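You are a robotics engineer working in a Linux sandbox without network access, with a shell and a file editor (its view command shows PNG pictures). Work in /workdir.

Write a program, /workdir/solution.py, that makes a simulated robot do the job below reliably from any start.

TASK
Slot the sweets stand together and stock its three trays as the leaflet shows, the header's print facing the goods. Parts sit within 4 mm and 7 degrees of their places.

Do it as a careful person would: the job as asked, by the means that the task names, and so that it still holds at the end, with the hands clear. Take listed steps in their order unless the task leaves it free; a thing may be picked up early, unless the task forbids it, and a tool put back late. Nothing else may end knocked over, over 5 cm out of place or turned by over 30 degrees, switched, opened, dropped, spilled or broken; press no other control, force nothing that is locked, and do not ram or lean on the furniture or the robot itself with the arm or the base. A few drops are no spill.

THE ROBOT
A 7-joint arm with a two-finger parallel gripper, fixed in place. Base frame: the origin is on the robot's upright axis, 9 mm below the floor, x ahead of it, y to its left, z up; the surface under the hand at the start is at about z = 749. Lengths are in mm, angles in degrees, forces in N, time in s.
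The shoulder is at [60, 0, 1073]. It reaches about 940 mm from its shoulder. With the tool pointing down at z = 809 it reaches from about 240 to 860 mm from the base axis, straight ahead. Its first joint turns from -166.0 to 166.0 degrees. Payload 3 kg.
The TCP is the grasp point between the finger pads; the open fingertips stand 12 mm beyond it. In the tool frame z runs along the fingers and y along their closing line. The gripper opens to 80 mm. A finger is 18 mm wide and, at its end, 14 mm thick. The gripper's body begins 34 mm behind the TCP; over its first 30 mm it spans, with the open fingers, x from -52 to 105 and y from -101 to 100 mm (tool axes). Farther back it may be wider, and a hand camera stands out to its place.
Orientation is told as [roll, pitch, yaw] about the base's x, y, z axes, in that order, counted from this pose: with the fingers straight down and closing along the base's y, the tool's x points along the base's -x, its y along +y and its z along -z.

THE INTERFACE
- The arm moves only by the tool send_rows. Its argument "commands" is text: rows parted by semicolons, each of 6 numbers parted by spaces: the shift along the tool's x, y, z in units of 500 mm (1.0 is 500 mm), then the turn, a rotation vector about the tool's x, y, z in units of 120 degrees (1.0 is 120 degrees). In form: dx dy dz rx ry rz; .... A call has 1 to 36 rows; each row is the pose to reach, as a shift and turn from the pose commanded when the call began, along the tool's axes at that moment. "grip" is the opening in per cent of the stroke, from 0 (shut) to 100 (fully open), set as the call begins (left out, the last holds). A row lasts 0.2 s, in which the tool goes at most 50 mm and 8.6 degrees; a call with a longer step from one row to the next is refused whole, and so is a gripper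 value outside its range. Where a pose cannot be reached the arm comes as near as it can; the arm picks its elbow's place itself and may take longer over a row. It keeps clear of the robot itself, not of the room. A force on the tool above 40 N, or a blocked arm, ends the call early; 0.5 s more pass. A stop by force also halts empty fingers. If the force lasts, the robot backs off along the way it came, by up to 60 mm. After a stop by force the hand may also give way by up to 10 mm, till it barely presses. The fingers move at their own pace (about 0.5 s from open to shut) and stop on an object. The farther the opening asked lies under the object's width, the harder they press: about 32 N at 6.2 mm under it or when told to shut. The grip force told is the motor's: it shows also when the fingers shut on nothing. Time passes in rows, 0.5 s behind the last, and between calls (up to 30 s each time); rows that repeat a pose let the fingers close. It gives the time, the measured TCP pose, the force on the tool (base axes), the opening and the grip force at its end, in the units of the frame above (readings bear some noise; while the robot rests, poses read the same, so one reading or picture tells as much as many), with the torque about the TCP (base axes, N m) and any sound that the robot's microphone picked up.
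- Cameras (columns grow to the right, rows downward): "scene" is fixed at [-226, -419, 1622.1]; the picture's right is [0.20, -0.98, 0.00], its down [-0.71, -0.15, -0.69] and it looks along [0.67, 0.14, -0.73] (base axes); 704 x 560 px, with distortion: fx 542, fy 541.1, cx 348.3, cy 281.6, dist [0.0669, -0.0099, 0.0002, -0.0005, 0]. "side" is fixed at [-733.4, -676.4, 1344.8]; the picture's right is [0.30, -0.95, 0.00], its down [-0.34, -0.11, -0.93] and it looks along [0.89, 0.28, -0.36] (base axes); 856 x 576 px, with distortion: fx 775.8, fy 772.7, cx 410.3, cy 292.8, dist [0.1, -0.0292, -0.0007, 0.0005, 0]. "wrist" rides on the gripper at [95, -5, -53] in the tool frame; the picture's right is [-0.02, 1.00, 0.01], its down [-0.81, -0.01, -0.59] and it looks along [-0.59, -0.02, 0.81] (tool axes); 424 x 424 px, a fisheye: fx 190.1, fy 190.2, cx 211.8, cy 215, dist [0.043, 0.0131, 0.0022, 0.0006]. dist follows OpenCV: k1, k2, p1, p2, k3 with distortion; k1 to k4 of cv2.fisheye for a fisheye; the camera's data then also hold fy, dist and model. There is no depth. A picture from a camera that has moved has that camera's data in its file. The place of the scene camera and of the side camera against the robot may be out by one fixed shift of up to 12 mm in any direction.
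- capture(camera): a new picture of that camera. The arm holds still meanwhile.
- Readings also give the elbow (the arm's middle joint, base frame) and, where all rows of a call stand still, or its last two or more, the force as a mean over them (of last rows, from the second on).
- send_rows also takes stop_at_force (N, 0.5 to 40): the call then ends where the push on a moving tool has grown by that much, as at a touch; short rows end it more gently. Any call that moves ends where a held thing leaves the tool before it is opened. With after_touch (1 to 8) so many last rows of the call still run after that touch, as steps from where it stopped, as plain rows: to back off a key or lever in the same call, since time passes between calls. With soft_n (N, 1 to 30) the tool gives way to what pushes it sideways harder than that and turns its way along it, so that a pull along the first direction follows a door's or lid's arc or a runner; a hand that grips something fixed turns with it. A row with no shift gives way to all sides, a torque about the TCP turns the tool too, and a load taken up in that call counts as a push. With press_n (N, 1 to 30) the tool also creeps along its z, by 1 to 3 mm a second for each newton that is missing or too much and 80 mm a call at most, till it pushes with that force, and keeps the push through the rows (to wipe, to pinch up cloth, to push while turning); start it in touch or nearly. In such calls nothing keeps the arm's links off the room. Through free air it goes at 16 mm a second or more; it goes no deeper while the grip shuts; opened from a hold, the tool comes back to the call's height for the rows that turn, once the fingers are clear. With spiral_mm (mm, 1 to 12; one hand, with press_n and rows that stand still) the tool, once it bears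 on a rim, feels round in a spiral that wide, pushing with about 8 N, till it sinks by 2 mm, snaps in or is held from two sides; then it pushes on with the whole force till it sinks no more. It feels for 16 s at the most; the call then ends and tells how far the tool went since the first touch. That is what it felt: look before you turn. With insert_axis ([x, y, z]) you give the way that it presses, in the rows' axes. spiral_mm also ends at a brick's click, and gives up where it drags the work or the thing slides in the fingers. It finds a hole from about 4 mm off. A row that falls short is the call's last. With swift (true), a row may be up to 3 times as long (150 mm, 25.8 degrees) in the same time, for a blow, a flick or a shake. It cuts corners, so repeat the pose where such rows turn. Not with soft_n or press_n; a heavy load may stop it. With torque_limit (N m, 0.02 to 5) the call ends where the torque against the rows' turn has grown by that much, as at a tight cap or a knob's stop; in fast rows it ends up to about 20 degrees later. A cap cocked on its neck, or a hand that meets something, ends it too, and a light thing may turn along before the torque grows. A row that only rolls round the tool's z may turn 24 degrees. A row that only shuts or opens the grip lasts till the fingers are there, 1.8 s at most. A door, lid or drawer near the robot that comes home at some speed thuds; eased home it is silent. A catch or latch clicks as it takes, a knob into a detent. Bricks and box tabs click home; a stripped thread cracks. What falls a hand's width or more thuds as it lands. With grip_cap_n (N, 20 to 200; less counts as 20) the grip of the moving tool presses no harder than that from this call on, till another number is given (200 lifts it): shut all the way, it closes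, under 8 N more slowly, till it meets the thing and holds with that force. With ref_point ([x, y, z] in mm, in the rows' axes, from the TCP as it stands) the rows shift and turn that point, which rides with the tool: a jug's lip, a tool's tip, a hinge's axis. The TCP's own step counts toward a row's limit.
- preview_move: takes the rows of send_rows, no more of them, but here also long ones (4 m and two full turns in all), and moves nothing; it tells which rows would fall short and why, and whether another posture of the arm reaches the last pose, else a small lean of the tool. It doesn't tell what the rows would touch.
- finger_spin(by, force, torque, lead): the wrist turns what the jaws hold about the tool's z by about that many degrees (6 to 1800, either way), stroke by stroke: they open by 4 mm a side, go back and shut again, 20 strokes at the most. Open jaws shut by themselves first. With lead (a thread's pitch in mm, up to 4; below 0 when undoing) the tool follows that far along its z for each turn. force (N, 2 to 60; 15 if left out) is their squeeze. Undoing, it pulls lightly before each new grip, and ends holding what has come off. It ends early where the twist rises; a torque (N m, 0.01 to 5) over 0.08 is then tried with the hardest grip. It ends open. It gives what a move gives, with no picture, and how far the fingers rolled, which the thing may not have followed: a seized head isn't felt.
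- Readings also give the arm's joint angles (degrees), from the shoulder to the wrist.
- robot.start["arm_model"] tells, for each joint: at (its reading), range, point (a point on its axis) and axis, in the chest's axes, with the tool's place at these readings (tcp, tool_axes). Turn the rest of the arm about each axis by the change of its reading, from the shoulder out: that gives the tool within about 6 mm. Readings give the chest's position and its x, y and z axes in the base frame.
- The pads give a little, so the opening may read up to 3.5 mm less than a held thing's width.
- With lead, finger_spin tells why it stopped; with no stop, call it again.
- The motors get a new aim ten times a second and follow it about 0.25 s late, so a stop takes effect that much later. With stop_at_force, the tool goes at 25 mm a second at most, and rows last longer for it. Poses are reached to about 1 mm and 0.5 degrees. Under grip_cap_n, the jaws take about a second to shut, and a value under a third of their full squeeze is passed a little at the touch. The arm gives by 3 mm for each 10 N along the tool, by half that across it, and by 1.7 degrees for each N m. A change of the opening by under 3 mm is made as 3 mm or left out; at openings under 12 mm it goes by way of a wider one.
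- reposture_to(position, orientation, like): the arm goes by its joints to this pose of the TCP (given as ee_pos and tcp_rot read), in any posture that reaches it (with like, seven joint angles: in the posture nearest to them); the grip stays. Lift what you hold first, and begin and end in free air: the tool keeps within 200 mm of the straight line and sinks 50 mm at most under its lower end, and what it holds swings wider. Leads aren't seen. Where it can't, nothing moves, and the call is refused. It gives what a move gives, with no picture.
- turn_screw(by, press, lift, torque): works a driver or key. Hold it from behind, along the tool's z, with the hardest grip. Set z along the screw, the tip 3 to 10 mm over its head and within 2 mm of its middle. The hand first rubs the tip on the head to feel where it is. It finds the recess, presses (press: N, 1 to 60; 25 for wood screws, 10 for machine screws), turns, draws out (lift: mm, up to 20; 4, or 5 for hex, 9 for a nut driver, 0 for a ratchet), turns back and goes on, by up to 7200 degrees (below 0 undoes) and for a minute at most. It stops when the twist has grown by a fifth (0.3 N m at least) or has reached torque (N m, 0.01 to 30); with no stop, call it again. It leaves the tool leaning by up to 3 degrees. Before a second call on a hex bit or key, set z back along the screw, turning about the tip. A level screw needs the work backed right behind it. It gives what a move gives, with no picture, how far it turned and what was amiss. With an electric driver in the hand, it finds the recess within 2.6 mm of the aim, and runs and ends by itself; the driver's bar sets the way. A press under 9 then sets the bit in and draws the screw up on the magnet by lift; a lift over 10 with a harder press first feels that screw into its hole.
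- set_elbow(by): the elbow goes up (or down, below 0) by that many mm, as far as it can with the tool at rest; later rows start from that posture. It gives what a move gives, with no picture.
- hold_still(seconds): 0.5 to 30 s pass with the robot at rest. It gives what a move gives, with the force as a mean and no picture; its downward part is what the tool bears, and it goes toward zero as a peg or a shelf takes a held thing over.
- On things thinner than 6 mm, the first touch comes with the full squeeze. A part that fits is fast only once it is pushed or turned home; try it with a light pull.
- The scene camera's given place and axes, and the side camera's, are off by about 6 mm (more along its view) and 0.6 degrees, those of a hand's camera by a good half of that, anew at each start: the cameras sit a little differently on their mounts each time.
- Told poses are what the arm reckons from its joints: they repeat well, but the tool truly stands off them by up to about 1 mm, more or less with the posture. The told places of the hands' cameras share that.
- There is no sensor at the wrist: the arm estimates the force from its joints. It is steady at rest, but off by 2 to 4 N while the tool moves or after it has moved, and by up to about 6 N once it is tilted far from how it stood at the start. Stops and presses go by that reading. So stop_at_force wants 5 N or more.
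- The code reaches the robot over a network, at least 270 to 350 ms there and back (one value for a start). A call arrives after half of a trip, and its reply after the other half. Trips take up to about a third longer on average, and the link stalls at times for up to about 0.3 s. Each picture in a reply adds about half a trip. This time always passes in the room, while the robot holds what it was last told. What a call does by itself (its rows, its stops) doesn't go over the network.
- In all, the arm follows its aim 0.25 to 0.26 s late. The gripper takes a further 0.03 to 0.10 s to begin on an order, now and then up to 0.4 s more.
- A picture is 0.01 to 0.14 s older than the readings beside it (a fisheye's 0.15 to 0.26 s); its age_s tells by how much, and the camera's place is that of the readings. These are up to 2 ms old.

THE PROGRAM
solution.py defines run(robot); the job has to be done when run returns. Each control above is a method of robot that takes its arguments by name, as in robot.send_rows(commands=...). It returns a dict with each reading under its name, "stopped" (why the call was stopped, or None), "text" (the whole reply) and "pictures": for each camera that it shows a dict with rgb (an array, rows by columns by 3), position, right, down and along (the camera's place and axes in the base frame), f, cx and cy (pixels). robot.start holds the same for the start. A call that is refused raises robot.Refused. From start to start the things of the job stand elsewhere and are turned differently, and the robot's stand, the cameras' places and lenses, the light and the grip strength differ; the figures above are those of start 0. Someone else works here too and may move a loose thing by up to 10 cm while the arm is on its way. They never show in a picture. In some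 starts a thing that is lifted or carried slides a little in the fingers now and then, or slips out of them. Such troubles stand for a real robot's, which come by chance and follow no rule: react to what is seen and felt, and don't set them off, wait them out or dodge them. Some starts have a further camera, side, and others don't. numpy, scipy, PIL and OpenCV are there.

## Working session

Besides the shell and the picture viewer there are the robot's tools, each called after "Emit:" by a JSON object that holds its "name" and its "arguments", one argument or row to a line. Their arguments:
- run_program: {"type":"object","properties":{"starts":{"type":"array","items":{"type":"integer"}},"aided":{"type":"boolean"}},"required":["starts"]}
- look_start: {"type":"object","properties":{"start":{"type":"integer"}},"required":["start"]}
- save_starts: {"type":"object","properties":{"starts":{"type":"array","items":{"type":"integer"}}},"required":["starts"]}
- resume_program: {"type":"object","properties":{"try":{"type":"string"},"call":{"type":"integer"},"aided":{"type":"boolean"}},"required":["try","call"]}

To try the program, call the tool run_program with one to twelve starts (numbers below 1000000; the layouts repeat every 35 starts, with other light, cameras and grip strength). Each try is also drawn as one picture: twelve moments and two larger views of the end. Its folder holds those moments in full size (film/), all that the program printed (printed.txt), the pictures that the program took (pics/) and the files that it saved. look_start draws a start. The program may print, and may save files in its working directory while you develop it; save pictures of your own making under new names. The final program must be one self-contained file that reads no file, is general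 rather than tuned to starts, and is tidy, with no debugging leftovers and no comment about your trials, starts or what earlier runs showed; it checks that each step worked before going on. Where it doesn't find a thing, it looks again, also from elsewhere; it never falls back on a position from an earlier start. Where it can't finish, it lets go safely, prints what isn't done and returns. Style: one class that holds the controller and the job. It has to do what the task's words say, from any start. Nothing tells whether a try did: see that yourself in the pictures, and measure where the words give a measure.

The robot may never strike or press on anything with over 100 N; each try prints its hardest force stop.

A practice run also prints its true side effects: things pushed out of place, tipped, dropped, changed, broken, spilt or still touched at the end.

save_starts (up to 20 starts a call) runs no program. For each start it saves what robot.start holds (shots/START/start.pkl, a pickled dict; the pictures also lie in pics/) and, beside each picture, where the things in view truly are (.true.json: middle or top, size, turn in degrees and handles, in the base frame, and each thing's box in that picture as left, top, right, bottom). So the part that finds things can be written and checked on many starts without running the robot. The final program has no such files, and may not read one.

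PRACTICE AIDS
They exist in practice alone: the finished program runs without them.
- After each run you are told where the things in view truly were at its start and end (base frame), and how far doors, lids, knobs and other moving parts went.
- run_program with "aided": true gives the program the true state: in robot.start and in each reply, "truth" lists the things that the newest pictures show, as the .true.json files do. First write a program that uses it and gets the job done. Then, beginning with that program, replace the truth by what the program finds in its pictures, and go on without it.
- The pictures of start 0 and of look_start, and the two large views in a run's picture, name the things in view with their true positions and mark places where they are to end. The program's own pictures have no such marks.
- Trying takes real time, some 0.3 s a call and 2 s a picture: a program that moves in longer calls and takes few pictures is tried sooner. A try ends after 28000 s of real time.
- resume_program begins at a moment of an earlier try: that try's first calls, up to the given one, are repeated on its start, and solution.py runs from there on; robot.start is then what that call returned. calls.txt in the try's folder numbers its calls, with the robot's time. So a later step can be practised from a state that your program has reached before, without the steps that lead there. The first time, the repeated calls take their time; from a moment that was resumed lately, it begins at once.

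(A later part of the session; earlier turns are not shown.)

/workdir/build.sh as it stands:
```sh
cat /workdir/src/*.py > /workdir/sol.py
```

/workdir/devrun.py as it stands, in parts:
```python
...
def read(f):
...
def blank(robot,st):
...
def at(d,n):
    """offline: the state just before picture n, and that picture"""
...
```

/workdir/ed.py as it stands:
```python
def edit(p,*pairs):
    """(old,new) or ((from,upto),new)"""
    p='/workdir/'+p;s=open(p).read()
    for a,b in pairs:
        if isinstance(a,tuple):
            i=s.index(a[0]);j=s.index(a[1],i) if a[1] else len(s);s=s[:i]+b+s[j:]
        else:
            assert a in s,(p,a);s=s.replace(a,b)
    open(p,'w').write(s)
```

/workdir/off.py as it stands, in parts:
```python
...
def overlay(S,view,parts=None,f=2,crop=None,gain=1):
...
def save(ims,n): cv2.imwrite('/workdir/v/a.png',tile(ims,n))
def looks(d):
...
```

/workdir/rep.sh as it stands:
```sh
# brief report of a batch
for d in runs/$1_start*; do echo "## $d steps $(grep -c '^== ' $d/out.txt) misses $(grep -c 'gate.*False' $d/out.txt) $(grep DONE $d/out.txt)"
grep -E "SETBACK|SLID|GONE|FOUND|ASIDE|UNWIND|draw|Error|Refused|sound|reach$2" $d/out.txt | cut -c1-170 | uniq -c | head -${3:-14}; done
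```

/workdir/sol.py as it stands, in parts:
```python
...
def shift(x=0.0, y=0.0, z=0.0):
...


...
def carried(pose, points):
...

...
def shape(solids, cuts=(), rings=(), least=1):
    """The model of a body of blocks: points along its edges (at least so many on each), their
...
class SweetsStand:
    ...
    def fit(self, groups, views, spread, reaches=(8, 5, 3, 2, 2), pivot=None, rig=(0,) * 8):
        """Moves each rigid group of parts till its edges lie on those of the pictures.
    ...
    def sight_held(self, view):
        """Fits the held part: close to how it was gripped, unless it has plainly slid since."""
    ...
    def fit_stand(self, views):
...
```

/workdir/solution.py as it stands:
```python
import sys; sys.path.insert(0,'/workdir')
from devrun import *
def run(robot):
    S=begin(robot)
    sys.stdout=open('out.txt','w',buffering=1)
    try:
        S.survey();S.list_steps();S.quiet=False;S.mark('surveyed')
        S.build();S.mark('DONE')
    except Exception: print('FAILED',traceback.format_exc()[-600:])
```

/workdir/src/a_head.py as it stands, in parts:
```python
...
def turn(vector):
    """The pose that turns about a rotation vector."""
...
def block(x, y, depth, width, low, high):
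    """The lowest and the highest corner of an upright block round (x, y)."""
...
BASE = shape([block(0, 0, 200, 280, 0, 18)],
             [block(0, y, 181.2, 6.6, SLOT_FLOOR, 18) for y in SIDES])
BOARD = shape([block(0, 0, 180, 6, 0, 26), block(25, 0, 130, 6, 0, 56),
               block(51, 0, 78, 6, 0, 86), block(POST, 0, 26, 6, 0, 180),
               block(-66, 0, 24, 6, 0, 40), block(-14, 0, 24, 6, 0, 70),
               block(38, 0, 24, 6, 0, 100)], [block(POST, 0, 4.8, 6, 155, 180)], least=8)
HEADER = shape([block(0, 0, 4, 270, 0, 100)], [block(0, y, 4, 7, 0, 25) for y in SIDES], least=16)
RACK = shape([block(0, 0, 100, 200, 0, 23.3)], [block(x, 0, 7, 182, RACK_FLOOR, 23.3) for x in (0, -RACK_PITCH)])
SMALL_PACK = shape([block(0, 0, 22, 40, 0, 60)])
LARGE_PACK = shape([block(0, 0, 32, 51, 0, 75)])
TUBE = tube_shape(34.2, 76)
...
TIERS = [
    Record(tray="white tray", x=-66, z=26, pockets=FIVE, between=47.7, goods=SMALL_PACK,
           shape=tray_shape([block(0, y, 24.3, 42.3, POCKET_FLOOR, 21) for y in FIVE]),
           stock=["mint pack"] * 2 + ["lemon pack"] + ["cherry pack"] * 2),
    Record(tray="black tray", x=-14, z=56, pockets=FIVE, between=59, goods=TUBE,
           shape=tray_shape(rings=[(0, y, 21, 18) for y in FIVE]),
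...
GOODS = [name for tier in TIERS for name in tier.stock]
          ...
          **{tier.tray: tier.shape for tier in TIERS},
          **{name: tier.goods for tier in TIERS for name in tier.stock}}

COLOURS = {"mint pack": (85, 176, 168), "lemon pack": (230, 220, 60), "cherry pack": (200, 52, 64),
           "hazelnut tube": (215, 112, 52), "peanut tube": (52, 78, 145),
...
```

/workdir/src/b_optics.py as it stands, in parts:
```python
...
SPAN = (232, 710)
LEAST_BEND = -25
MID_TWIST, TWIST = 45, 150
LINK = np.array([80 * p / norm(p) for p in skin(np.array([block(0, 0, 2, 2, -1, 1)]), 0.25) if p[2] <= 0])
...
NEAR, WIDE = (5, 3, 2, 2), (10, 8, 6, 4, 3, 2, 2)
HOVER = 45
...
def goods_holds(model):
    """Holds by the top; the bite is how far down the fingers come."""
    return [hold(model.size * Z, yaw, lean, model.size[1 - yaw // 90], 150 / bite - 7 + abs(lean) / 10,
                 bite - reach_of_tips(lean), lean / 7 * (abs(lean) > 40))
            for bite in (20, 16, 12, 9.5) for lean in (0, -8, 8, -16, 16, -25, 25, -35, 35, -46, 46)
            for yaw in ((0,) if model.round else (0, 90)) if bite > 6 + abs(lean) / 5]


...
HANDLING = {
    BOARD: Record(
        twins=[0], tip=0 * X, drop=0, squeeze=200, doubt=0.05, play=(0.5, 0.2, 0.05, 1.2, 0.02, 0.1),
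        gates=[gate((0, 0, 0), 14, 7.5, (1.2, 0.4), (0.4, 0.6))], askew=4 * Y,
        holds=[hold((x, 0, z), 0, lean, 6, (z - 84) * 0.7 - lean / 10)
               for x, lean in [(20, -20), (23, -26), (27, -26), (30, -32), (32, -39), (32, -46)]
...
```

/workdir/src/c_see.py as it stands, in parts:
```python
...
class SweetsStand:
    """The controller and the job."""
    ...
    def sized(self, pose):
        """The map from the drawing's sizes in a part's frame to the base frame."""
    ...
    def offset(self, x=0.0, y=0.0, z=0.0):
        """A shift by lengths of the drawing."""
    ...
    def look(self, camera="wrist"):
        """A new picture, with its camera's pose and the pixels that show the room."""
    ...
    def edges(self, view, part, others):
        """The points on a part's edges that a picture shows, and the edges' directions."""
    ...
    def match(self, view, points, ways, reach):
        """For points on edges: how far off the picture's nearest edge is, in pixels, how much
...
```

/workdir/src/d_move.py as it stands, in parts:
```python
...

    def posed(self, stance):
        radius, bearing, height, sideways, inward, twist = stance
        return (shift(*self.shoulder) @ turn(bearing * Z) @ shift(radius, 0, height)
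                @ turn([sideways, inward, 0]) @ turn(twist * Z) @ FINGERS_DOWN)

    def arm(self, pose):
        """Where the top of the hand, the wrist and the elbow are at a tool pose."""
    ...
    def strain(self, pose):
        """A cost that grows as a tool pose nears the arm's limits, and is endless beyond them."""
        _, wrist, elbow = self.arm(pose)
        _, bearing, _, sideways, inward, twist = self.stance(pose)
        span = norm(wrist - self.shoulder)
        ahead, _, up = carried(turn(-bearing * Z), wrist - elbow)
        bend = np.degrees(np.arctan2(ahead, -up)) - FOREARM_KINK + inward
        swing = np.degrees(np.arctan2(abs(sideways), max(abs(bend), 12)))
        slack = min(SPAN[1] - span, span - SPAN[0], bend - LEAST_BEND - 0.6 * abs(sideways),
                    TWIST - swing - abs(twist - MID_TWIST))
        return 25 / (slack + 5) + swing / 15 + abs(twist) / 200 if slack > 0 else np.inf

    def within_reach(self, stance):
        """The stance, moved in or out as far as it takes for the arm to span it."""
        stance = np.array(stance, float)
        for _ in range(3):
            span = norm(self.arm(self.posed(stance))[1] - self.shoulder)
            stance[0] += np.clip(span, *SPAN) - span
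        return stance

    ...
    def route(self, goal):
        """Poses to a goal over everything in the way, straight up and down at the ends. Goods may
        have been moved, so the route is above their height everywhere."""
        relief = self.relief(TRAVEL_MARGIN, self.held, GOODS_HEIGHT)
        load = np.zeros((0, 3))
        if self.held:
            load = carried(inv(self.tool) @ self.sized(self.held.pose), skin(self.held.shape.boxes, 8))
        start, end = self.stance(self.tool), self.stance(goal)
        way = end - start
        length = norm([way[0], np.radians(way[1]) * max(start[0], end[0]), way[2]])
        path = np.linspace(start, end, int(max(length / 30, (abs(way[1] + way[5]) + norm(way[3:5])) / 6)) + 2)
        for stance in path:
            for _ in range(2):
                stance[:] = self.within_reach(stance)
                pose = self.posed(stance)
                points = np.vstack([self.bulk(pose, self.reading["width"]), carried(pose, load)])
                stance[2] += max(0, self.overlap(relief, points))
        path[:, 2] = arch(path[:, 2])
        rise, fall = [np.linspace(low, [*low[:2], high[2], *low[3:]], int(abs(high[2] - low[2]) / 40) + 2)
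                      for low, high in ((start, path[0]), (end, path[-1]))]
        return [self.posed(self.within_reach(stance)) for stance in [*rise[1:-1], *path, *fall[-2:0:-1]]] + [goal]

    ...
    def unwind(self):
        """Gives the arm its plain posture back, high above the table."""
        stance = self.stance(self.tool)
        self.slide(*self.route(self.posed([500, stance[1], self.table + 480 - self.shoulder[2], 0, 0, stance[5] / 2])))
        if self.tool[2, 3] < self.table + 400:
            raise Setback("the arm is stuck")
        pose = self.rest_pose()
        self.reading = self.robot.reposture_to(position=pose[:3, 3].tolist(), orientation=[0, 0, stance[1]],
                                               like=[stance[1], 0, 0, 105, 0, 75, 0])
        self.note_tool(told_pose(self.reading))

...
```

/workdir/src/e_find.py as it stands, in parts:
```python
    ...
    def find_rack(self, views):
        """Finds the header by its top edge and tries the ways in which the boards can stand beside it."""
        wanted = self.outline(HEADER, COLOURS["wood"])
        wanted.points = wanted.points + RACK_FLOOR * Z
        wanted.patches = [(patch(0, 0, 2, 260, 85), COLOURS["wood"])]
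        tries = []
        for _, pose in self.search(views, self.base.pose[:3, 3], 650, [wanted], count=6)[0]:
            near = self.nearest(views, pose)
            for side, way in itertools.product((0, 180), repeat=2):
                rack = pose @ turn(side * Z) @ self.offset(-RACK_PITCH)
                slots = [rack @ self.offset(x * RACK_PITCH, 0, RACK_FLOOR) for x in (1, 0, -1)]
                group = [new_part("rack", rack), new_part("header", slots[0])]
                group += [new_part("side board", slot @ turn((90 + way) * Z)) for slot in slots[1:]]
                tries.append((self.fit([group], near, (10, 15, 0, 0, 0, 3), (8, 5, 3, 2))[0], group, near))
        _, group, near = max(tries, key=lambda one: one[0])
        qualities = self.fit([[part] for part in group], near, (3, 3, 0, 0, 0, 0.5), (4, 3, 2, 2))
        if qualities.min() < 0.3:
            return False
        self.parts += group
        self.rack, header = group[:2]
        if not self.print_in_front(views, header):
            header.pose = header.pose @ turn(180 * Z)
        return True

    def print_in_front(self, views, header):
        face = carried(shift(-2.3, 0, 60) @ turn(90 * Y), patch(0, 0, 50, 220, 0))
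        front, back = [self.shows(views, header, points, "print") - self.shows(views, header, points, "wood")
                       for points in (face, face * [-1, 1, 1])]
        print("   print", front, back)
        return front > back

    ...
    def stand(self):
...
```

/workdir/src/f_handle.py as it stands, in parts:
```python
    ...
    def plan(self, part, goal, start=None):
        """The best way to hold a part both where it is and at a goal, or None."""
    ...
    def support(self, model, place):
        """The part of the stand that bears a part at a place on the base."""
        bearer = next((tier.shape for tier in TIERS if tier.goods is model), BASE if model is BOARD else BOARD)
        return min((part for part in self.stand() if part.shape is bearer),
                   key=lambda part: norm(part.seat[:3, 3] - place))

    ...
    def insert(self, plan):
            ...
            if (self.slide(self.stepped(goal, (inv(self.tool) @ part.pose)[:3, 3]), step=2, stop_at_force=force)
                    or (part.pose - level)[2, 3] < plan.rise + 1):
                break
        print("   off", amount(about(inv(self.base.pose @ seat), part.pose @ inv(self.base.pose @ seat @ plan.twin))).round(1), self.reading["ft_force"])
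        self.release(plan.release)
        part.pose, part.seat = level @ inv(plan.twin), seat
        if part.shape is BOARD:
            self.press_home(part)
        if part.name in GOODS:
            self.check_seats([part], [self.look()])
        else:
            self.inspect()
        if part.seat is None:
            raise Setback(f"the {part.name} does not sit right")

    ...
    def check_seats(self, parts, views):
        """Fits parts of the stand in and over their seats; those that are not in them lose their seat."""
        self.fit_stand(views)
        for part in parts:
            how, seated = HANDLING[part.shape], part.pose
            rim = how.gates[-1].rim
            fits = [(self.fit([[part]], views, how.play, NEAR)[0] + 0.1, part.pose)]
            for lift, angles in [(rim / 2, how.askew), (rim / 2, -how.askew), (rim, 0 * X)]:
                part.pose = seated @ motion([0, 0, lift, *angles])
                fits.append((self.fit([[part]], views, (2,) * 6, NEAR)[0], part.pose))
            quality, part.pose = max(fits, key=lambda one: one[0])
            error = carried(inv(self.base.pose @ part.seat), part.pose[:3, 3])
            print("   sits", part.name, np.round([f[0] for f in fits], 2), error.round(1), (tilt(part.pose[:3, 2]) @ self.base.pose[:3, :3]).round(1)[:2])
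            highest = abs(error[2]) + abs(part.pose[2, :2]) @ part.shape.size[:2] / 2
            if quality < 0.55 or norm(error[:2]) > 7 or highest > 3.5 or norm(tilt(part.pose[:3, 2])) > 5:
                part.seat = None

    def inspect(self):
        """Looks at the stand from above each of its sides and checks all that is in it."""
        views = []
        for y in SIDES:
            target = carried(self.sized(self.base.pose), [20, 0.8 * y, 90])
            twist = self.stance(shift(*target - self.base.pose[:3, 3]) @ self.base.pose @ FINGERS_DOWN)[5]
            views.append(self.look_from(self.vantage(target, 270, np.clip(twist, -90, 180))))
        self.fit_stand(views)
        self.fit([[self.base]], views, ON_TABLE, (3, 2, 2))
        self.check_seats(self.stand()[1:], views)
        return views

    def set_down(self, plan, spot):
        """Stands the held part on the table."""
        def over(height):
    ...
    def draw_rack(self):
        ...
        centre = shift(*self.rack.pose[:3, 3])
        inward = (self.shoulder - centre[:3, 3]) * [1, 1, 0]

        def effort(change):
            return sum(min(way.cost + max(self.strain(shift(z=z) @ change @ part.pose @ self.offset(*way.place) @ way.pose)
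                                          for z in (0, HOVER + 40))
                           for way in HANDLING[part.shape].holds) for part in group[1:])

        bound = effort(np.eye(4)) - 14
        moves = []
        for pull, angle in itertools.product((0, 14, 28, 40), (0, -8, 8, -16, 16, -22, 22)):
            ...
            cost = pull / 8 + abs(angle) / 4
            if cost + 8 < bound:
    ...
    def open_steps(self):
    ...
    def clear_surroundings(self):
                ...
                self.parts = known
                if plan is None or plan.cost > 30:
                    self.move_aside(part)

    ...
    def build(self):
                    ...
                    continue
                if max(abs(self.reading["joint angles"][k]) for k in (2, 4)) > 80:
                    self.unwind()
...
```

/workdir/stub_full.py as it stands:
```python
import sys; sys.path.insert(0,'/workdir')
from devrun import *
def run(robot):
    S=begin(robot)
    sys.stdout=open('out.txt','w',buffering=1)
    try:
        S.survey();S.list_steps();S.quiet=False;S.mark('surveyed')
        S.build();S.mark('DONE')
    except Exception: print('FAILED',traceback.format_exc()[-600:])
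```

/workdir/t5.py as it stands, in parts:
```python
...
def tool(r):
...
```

```bash
cd /workdir && cp stub_full.py solution.py; cut -c1-230 runs/017_start4/out.txt; tail -3 runs/017_start4/printed.txt
```

```text
UNWIND [12.7, -23.7, 1.5, 150.3, 0.8, 53.5, 13.6]
420 140 True [20.9, -7.6, -21.5, 152.0, -4.7, 35.0, -181.5] [-0.  -0.6 -0.1  0.1  0.2  0.1]
420 160 True [22.4, -7.7, -23.0, 151.9, -5.7, 35.2, -200.7] [-0.1 -0.4 -0.2 -0.3 -0.1  0.1]
420 175 True [54.0, -11.7, -56.0, 151.2, -16.6, 36.8, -208.0] [ 0.1  0.5  0.  -0.  -0.2 -0.1]
420 190 True [72.9, -24.8, -76.5, 149.7, -36.7, 42.7, -208.5] [-0.2  0.2 -0.5  0.1  0.1  0.1]
420 205 True [80.7, -47.6, -83.5, 147.0, -59.1, 58.5, -208.8] [ 0.1 -0.   0.6  0.   0.2 -0.2]
420 100 True [73.4, -25.3, -77.0, 149.6, -37.6, 43.2, -117.7] [ 0.1 -0.1 -0.5 -0.1 -0.1  0.2]
420 0 True [56.9, -12.8, -59.2, 151.3, -18.4, 36.8, -31.7] [-0.1  0.6  0.2 -0.1  0.  -0. ]
UNWIND [56.9, -12.8, -59.2, 151.3, -18.4, 36.8, -31.7]
420 -140 True [-5.1, -6.9, 5.1, 151.9, 1.1, 35.0, 93.8] [-0.5  0.2  0.3 -0.1  0.  -0.3]
420 -160 True [-6.6, -6.9, 6.8, 151.8, 1.4, 35.0, 114.0] [ 0.1  0.4  0.3 -0.1 -0.   0. ]
420 -175 True [-52.4, -11.8, 54.5, 151.5, 16.5, 36.5, 118.3] [-0.2 -0.5 -0.6  0.1  0.2  0.3]
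420 -190 True [-73.3, -24.5, 76.8, 149.6, 36.5, 42.8, 118.3] [ 0.1 -0.2  0.4  0.2 -0.2 -0.3]
420 -205 True [-80.7, -47.6, 83.3, 147.0, 59.0, 58.7, 118.6] [-0.4 -0.1 -0.4  0.   0.   0. ]
420 -100 True [-73.8, -26.1, 77.6, 149.6, 38.8, 43.3, 27.2] [-0.1  0.4  0.  -0.1 -0.1  0.1]
420 0 True [-57.2, -12.8, 59.5, 151.2, 18.3, 36.9, -58.2] [ 0.  -0.3  0.4  0.   0.2 -0. ]
UNWIND [-57.2, -12.8, 59.5, 151.2, 18.3, 36.9, -58.2]
650 140 True [-22.7, 29.2, 25.3, 103.7, -15.8, 50.3, -175.4] [-0.5 -0.2 -0.5 -0.1  0.3 -0.3]
650 160 True [-25.7, 30.3, 28.7, 103.1, -18.0, 51.2, -193.5] [-0.1 -0.   0.5  0.2  0.   0.3]
650 175 True [-27.8, 31.0, 31.3, 102.9, -20.2, 51.9, -207.6] [ 0.   0.3 -0.5 -0.1 -0.3 -0.2]
650 190 True [-49.7, 45.1, 59.5, 101.2, -44.2, 60.4, -208.6] [ 0.2 -0.3  0.2  0.1  0.3  0.4]
650 205 True [-59.3, 87.6, 95.2, 97.6, -86.9, 94.9, -208.7] [-0.5  0.3  0.1  0.1 -0.1  2.7]
650 100 True [-59.6, 77.0, 87.5, 98.1, -77.6, 85.8, -107.3] [-0.1 -0.4  0.2 -0.1  0.1 -0.1]
650 0 True [-59.2, 71.3, 83.3, 98.4, -72.2, 81.2, -8.2] [-0.   0.  -0.1 -0.   0.1  0.2]
UNWIND [-59.2, 71.3, 83.3, 98.4, -72.2, 81.2, -8.2]
650 -140 True [17.9, 28.4, -19.9, 103.5, 12.2, 50.2, 87.3] [ 0.5 -0.1 -0.8  0.   0.  -0.1]
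650 -160 True [20.8, 29.1, -23.2, 103.4, 14.4, 50.4, 106.0] [-0.1 -0.   0.6  0.   0.   0. ]
650 -175 True [25.7, 30.2, -28.8, 103.2, 18.3, 51.2, 118.7] [ 0.1 -0.1 -0.2 -0.   0.1  0.1]
650 -190 True [50.0, 45.4, -60.0, 101.2, 44.9, 60.6, 118.7] [ 0.  -0.4  0.1 -0.3  0.1  0.1]
650 -205 True [59.0, 90.1, -97.0, 97.4, 88.8, 97.1, 119.0] [ 0.8 -0.5  0.  -0.1 -0.4 -2.5]
650 -100 True [59.6, 79.7, -89.5, 97.9, 80.0, 88.4, 16.5] [-0.1 -0.7  0.3  0.   0.3 -0.4]
650 0 True [59.6, 75.7, -86.6, 98.3, 76.5, 84.7, -82.2] [ 0.5 -0.2  0.1  0.  -0.2  0.5]
UNWIND [59.6, 75.7, -86.6, 98.3, 76.5, 84.7, -82.2]
790 140 True [-11.3, 63.1, 22.7, 51.6, -22.2, 68.7, -177.1] [ 0.1 -0.4 -0.5 -0.5 -0.   0.1]
790 160 True [-12.9, 63.7, 25.6, 51.5, -24.4, 69.1, -196.8] [-0.2  1.  -0.4  0.   0.1 -0.1]
790 175 True [-17.2, 66.0, 35.5, 51.4, -34.2, 70.9, -208.5] [-0.4 -1.1  1.   0.   0.  -0. ]
  !47 [-0.8, -0.3, -0.4] ['out of reach, approached as far as the arm can: row 3 (row 3: joint 7 at its end (1 is at the shoulder); short by 0.0 mm and 3.0 degrees)']
790 190 False [-28.5, 89.7, 90.7, 47.8, -90.2, 90.7, -208.6] [-0.3  0.2 -0.2 -0.   0.1  7.2]
UNWIND [-28.5, 89.7, 90.7, 47.8, -90.2, 90.7, -208.6]
  !48 [-0.9, -1.6, -0.5] ['out of reach, approached as far as the arm can: row 5 (row 5: joint 7 at its end (1 is at the shoulder); short by 7.0 mm and 1.0 degrees)']
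  File "/workdir/sol.py", line 789, in unwind
    raise Setback("the arm is stuck")
sol.Setback: the arm is stuck
```

```bash
cd /workdir && cat > t2.py <<'E'
from off import *
import re
for d in ('015_start1','016_start5','016_start7'):
    last=None
    for n in looks(d):
        S,v=at(d,n);h=S.held
        if h and h.name in GOODS and not last and not h.shape.round:
            h.pose=S.tool@S.grip
            P,W=S.edges(v,h,S.parts);m=S.match(v,P,W,5)
            loc=carried(inv(S.sized(h.pose)),P);w=W@h.pose[:3,:3];sz=h.shape.size
            e=carried(inv(h.pose),S.eye(v)[:3,3]);k=abs(e[:2]).argmax();sg=np.sign(e[k]);j=1-k
            near=abs(loc[:,k]*sg-sz[k]/2)<.1;sl=m.slope@h.pose[:3,:3]
            f=lambda sel,ax:np.median(m.miss[sel]/sl[sel,ax]) if sel.sum()>4 else np.nan
            a=f(near&(abs(w[:,2])>.9)&(loc[:,j]>0),j);b=f(near&(abs(w[:,2])>.9)&(loc[:,j]<0),j)
            print(d[-1],n,h.name[:6],'w%d'%sz[j],'el %3.0f'%np.degrees(np.arctan2(e[2],abs(e[k])-sz[k]/2)),'dwidth %.2f side %.2f top z %.2f bottom toward cam %.2f'%(a-b,(a+b)/2,f(near&(abs(w[:,j])>.9)&(loc[:,2]>9),2),sg*f(near&(abs(w[:,j])>.9)&(loc[:,2]<9),k)),'read %.2f'%(S.reading['width']-sz[j]*S.scale))
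        last=h
E
python3 t2.py
```

```text
1 188 mint p w40 el  53 dwidth -0.93 side 0.30 top z 0.61 bottom toward cam -0.63 read -0.82
1 207 mint p w22 el  49 dwidth -0.74 side 0.12 top z 0.47 bottom toward cam -0.80 read -1.06
1 225 lemon  w22 el  69 dwidth -0.65 side 0.30 top z 0.05 bottom toward cam -0.49 read -0.66
1 243 cherry w22 el  58 dwidth -0.95 side -0.01 top z 0.05 bottom toward cam -1.01 read -0.66
1 259 cherry w22 el  59 dwidth -0.88 side 0.15 top z -0.18 bottom toward cam -0.79 read -0.66
1 355 rose p w51 el  44 dwidth -1.21 side -0.33 top z 0.40 bottom toward cam -1.11 read -0.95
1 391 rose p w51 el  44 dwidth -1.22 side -0.09 top z 0.46 bottom toward cam -1.02 read -0.95
1 448 rose p w51 el  44 dwidth -1.72 side -0.30 top z 0.22 bottom toward cam -1.76 read -0.95
1 484 rose p w51 el  45 dwidth -1.31 side -0.30 top z 0.21 bottom toward cam -1.01 read -0.95
5 187 mint p w40 el  51 dwidth -0.95 side -0.26 top z -0.26 bottom toward cam -0.99 read -0.79
5 205 mint p w40 el  59 dwidth -1.07 side -0.12 top z -0.37 bottom toward cam -0.79 read -1.19
5 222 lemon  w22 el  55 dwidth -0.82 side -0.08 top z -0.38 bottom toward cam 1.34 read -0.62
5 238 cherry w22 el  55 dwidth -0.96 side 0.13 top z 0.57 bottom toward cam -1.01 read -0.62
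5 254 cherry w22 el  67 dwidth -1.16 side 0.37 top z 0.07 bottom toward cam -1.00 read -0.92
5 356 rose p w51 el  33 dwidth -0.27 side 0.28 top z 0.92 bottom toward cam -0.64 read -0.90
5 372 pistac w51 el  54 dwidth -0.72 side 0.28 top z 0.31 bottom toward cam -0.83 read -1.30
5 389 rose p w51 el  73 dwidth -1.00 side 0.27 top z 0.12 bottom toward cam nan read -0.90
5 404 pistac w32 el  71 dwidth -1.08 side 0.37 top z 1.37 bottom toward cam -0.43 read -0.47
5 416 pistac w51 el  54 dwidth -0.73 side 0.35 top z 0.54 bottom toward cam -1.11 read -1.30
7 202 mint p w22 el  55 dwidth -0.88 side 0.34 top z 0.49 bottom toward cam -0.53 read -0.91
7 219 mint p w40 el  43 dwidth -0.36 side 0.42 top z -0.05 bottom toward cam 0.38 read -1.44
7 247 lemon  w22 el  55 dwidth -0.78 side -0.32 top z 0.14 bottom toward cam -1.14 read -0.91
7 263 cherry w22 el  55 dwidth -0.81 side -0.25 top z 0.14 bottom toward cam 0.14 read -0.91
7 279 cherry w22 el  56 dwidth -0.93 side -0.02 top z 0.17 bottom toward cam -0.21 read -0.91
7 383 rose p w51 el  41 dwidth -0.58 side -0.50 top z 0.95 bottom toward cam 0.44 read -1.05
7 428 pistac w51 el  54 dwidth -1.04 side 0.55 top z 0.38 bottom toward cam -0.43 read -1.35
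7 448 pistac w51 el  54 dwidth -1.20 side -0.39 top z 0.26 bottom toward cam -0.64 read -1.25
7 466 rose p w51 el  54 dwidth -1.09 side -0.37 top z 0.67 bottom toward cam -0.73 read -1.25
```

```bash
cd /workdir && python3 - <<'E'
from ed import edit
edit('src/a_head.py',("block(0, 0, 22, 40, 0, 60)","block(0, 0, 21.1, 39.1, 0, 60.2)"),("block(0, 0, 32, 51, 0, 75)","block(0, 0, 31, 50, 0, 75.3)"))
E
sh build.sh; sed -n '/== rose pack @375/,/== pist/p' runs/016_start7/out.txt | cut -c1-120 | head -40; cat > t1.py <<'E'
from off import *
d='016_start7'
ims=[]
for n in (383,386):
    S,v=at(d,n);S.sight_held(v);S.fit_stand([v])
    ims.append(overlay(S,v,f=4,crop=(110,90,330,330),gain=1.6))
save(ims,2)
E
python3 t1.py
```

```text
(no output)
```

View /workdir/v/a.png

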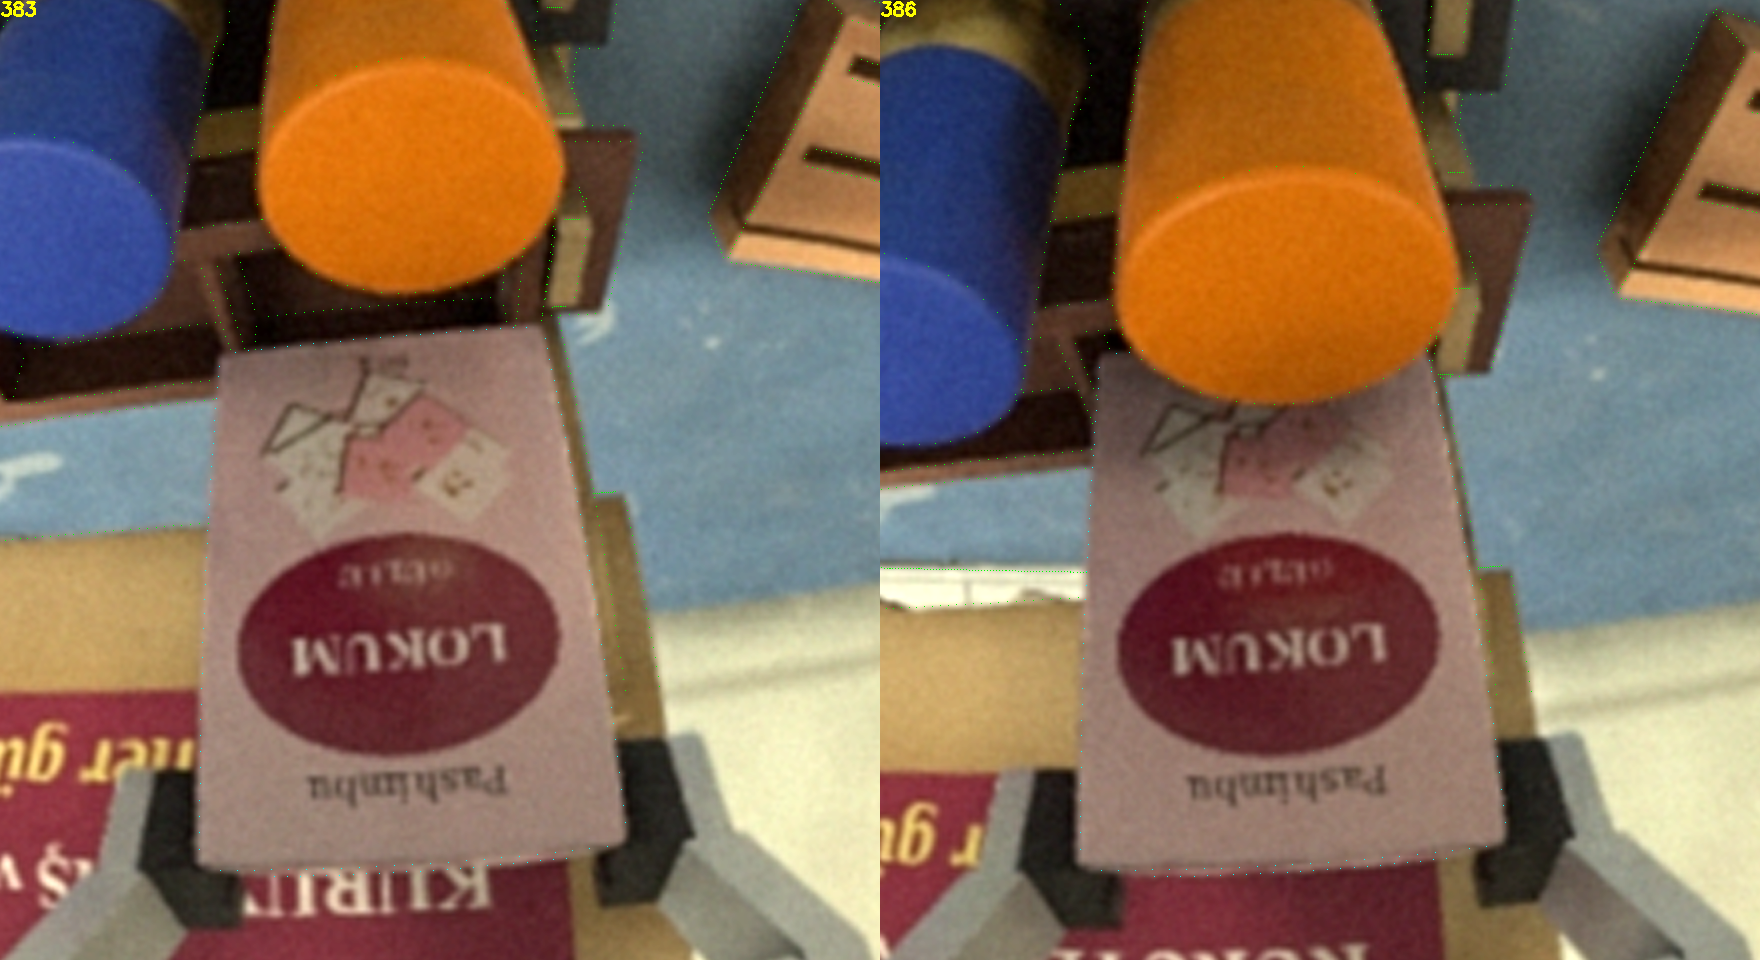

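```bash
cd /workdir && cat > t1.py <<'E'
from ed import edit
edit('src/b_optics.py',("MID_TWIST, TWIST = 45, 150","MID_TWIST, EASY_TWIST, TWIST = 45, 150, 184"))
edit('src/d_move.py',
(("        slack = min(SPAN[1]","    def within_reach"),'''        wound = swing + abs(twist - MID_TWIST)
        slack = min(SPAN[1] - span, span - SPAN[0], bend - LEAST_BEND - 0.6 * abs(sideways),
                    TWIST - max(0, span - 600) / 6 - wound)
        if slack <= 0:
            return np.inf
        return 25 / (slack + 5) + swing / 15 + abs(twist) / 200 + max(0, wound - EASY_TWIST) / 4

'''),
("    def posed(",'''    def present_stance(self):
        """The tool's stance, with the twist counted the way round that the wrist has gone."""
        stance = self.stance(self.tool)
        stance[5] -= 360 * round((stance[5] + self.reading["joint angles"][6]) / 360)
        return stance

    def posed('''),
("start, end = self.stance(self.tool), self.stance(goal)","start, end = self.present_stance(), self.stance(goal)"),
("        stance = self.stance(self.tool)\n        self.slide(*self.route","        stance = self.present_stance()\n        self.slide(*self.route"))
edit('src/f_handle.py',
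("""max(abs(self.reading["joint angles"][k]) for k in (2, 4)) > 80""","""norm(self.reading["elbow"] - self.arm(self.tool)[2]) > 130"""),
(("        def effort(change):","        bound = effort"),'''        def toil(part, pose):
            return np.array([max(self.strain(shift(z=z) @ pose @ self.offset(*way.place) @ way.pose)
                                 for z in (0, HOVER + 40)) + way.cost / 2 for way in HANDLING[part.shape].holds])

        putting = [np.max([toil(part, self.base.pose @ seat) for name, seat in itertools.chain(*self.steps)
                           if name == part.name], axis=0) for part in group[1:]]

        def effort(change):
            return sum(min(toil(part, change @ part.pose) + rest) for part, rest in zip(group[1:], putting))

'''))
E
python3 t1.py; sh build.sh; cat > sim.py <<'E'
"""offline: planning only, on surveyed layouts (optionally with base and rack turned/shifted)"""
from off import *
class Sim(Dev):
    def pick(s,p): s.log.append((p.part.name,p.cost,p.rise));s.grip=inv(p.hold);s.tool=p.part.pose@p.hold
    def slide(s,*a,**k): return True
    def feel(s,*a): s.log.append(('DRAW',0,0));return True
    def release(s,*a): pass
    def insert(s,p): p.part.pose,p.part.seat=s.base.pose@p.seat,p.seat
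    def set_down(s,p,spot): p.part.pose=spot;s.log.append(('ASIDE '+p.part.name,0,0))
    def move_aside(s,*a): return SweetsStand.move_aside(s,*a)
    def unwind(s): pass
    def mark(s,n):
        if len(s.log)>60: raise End
    def recover(s): raise End
def surveyed(d): return [x for x in read(d+'/states.pkl') if x[0]=='mark'][0][2]
def sim(st,mod=None):
    S=blank(None,st);S.__class__=Sim;S.log=[]
    if mod and not mod(S): return
    try: S.build();r='ok'
    except End: r='FAIL'
    return r,[(n,round(c)) for n,c,_ in S.log if c>28 or c==0],S
if __name__=='__main__':
    for a in sys.argv[1:]:
        for d in sorted(glob.glob('runs/'+a)): print(d,*sim(surveyed(d))[:2],flush=True)
E
time python3 sim.py '016*' '012*' 2>&1 | cut -c1-250
```

```text
runs/016_start4 ok [('ASIDE rose pack', 0)]
runs/016_start5 ok [('ASIDE pistachio pack', 0)]
runs/016_start7 ok [('ASIDE mint pack', 0)]
runs/016_start8 ok [('ASIDE rose pack', 0)]
   draw [-33. -22.   0.   0.   0. -16.] 29.917201657998838 inf
runs/012_start1 ok [('DRAW', 0), ('ASIDE mint pack', 0)]
runs/012_start3 ok [('ASIDE lemon pack', 0), ('pistachio pack', 35)]
runs/012_start4 ok [('ASIDE rose pack', 0)]
runs/012_start5 ok [('ASIDE pistachio pack', 0)]
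real	1m55.931s
user	1m56.615s
sys	0m0.122s
```

```bash
cd /workdir && grep -h " print " runs/01[2-6]*/out.txt | awk '{printf "%.2f/%.2f ", $2,$3}'; cat > t1.py <<'E'
from ed import edit
edit('src/b_optics.py',("150 / bite - 7 +","150 / bite - 5 +"),("(20, 16, 12, 9.5)","(28, 20, 16, 12, 9.5)"))
edit('src/e_find.py',
("""        if not self.print_in_front(views, header):
            header.pose = header.pose @ turn(180 * Z)
        return True
""","""        if self.print_side(views, header) < 0:
            header.pose = header.pose @ turn(180 * Z)
        return True
"""),
("    def print_in_front(self, views, header):\n",'''    def print_side(self, views, header):
        """Above 0 if the print is on the header's front as it is posed, below 0 if on its back."""
'''),
("""        print("   print", front, back)
        return front > back""","""        print("   print", round(front, 2), round(back, 2))
        return front - back"""))
edit('src/f_handle.py',
("""        self.fit_stand(views)
        for part in parts:
            how, seated = HANDLING[part.shape], part.pose
            rim = how.gates[-1].rim
            fits = [(self.fit([[part]], views, how.play, NEAR)[0] + 0.1, part.pose)]
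""","""        self.fit_stand(views)
        bearers = [BEARERS[part.shape] for part in self.stand()[1:]]
        for part in parts:
            how, seated = HANDLING[part.shape], part.pose
            rim = how.gates[-1].rim
            fits = [(self.fit([[part]], views, how.play, NEAR)[0] + 0.1, part.pose)]
            if part.shape in bearers:
                continue
"""),
("""        bearer = next((tier.shape for tier in TIERS if tier.goods is model), BASE if model is BOARD else BOARD)
        return min((part for part in self.stand() if part.shape is bearer),""","""        return min((part for part in self.stand() if part.shape is BEARERS[model]),"""),
("""        self.check_seats(self.stand()[1:], views)
        return views
""","""        self.check_seats(self.stand()[1:], views)
        for part in self.stand():
            if part.shape is HEADER and self.print_side(views, part) < -0.3:
                part.pose, part.seat = part.pose @ turn(180 * Z), None
"""),
("""        if part.name in GOODS:
            self.check_seats([part], [self.look()])""","""        if part.name in GOODS and self.open_steps():
            self.check_seats([part], [self.look()])"""),
("plan is None or plan.cost > 30","plan is None or plan.cost > 32"))
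edit('src/a_head.py',("COLOURS = {","""BEARERS = {BOARD: BASE, HEADER: BOARD, **{tier.shape: BOARD for tier in TIERS},
           **{tier.goods: tier.shape for tier in TIERS}}

COLOURS = {"""),("for name in tier.stock}}\n\n","for name in tier.stock}}\n"))
E
python3 t1.py; sh build.sh; python3 -c "import sol"; sed -i 's/grep DONE/grep "= DONE"/' rep.sh
```

```text
-0.71/0.00 -0.46/0.00 -0.56/0.08 -0.65/0.00 -0.71/0.00 -0.56/0.08 -0.64/0.00 -0.57/0.07 -0.65/0.00 -0.69/-0.52 -0.71/0.00 
```

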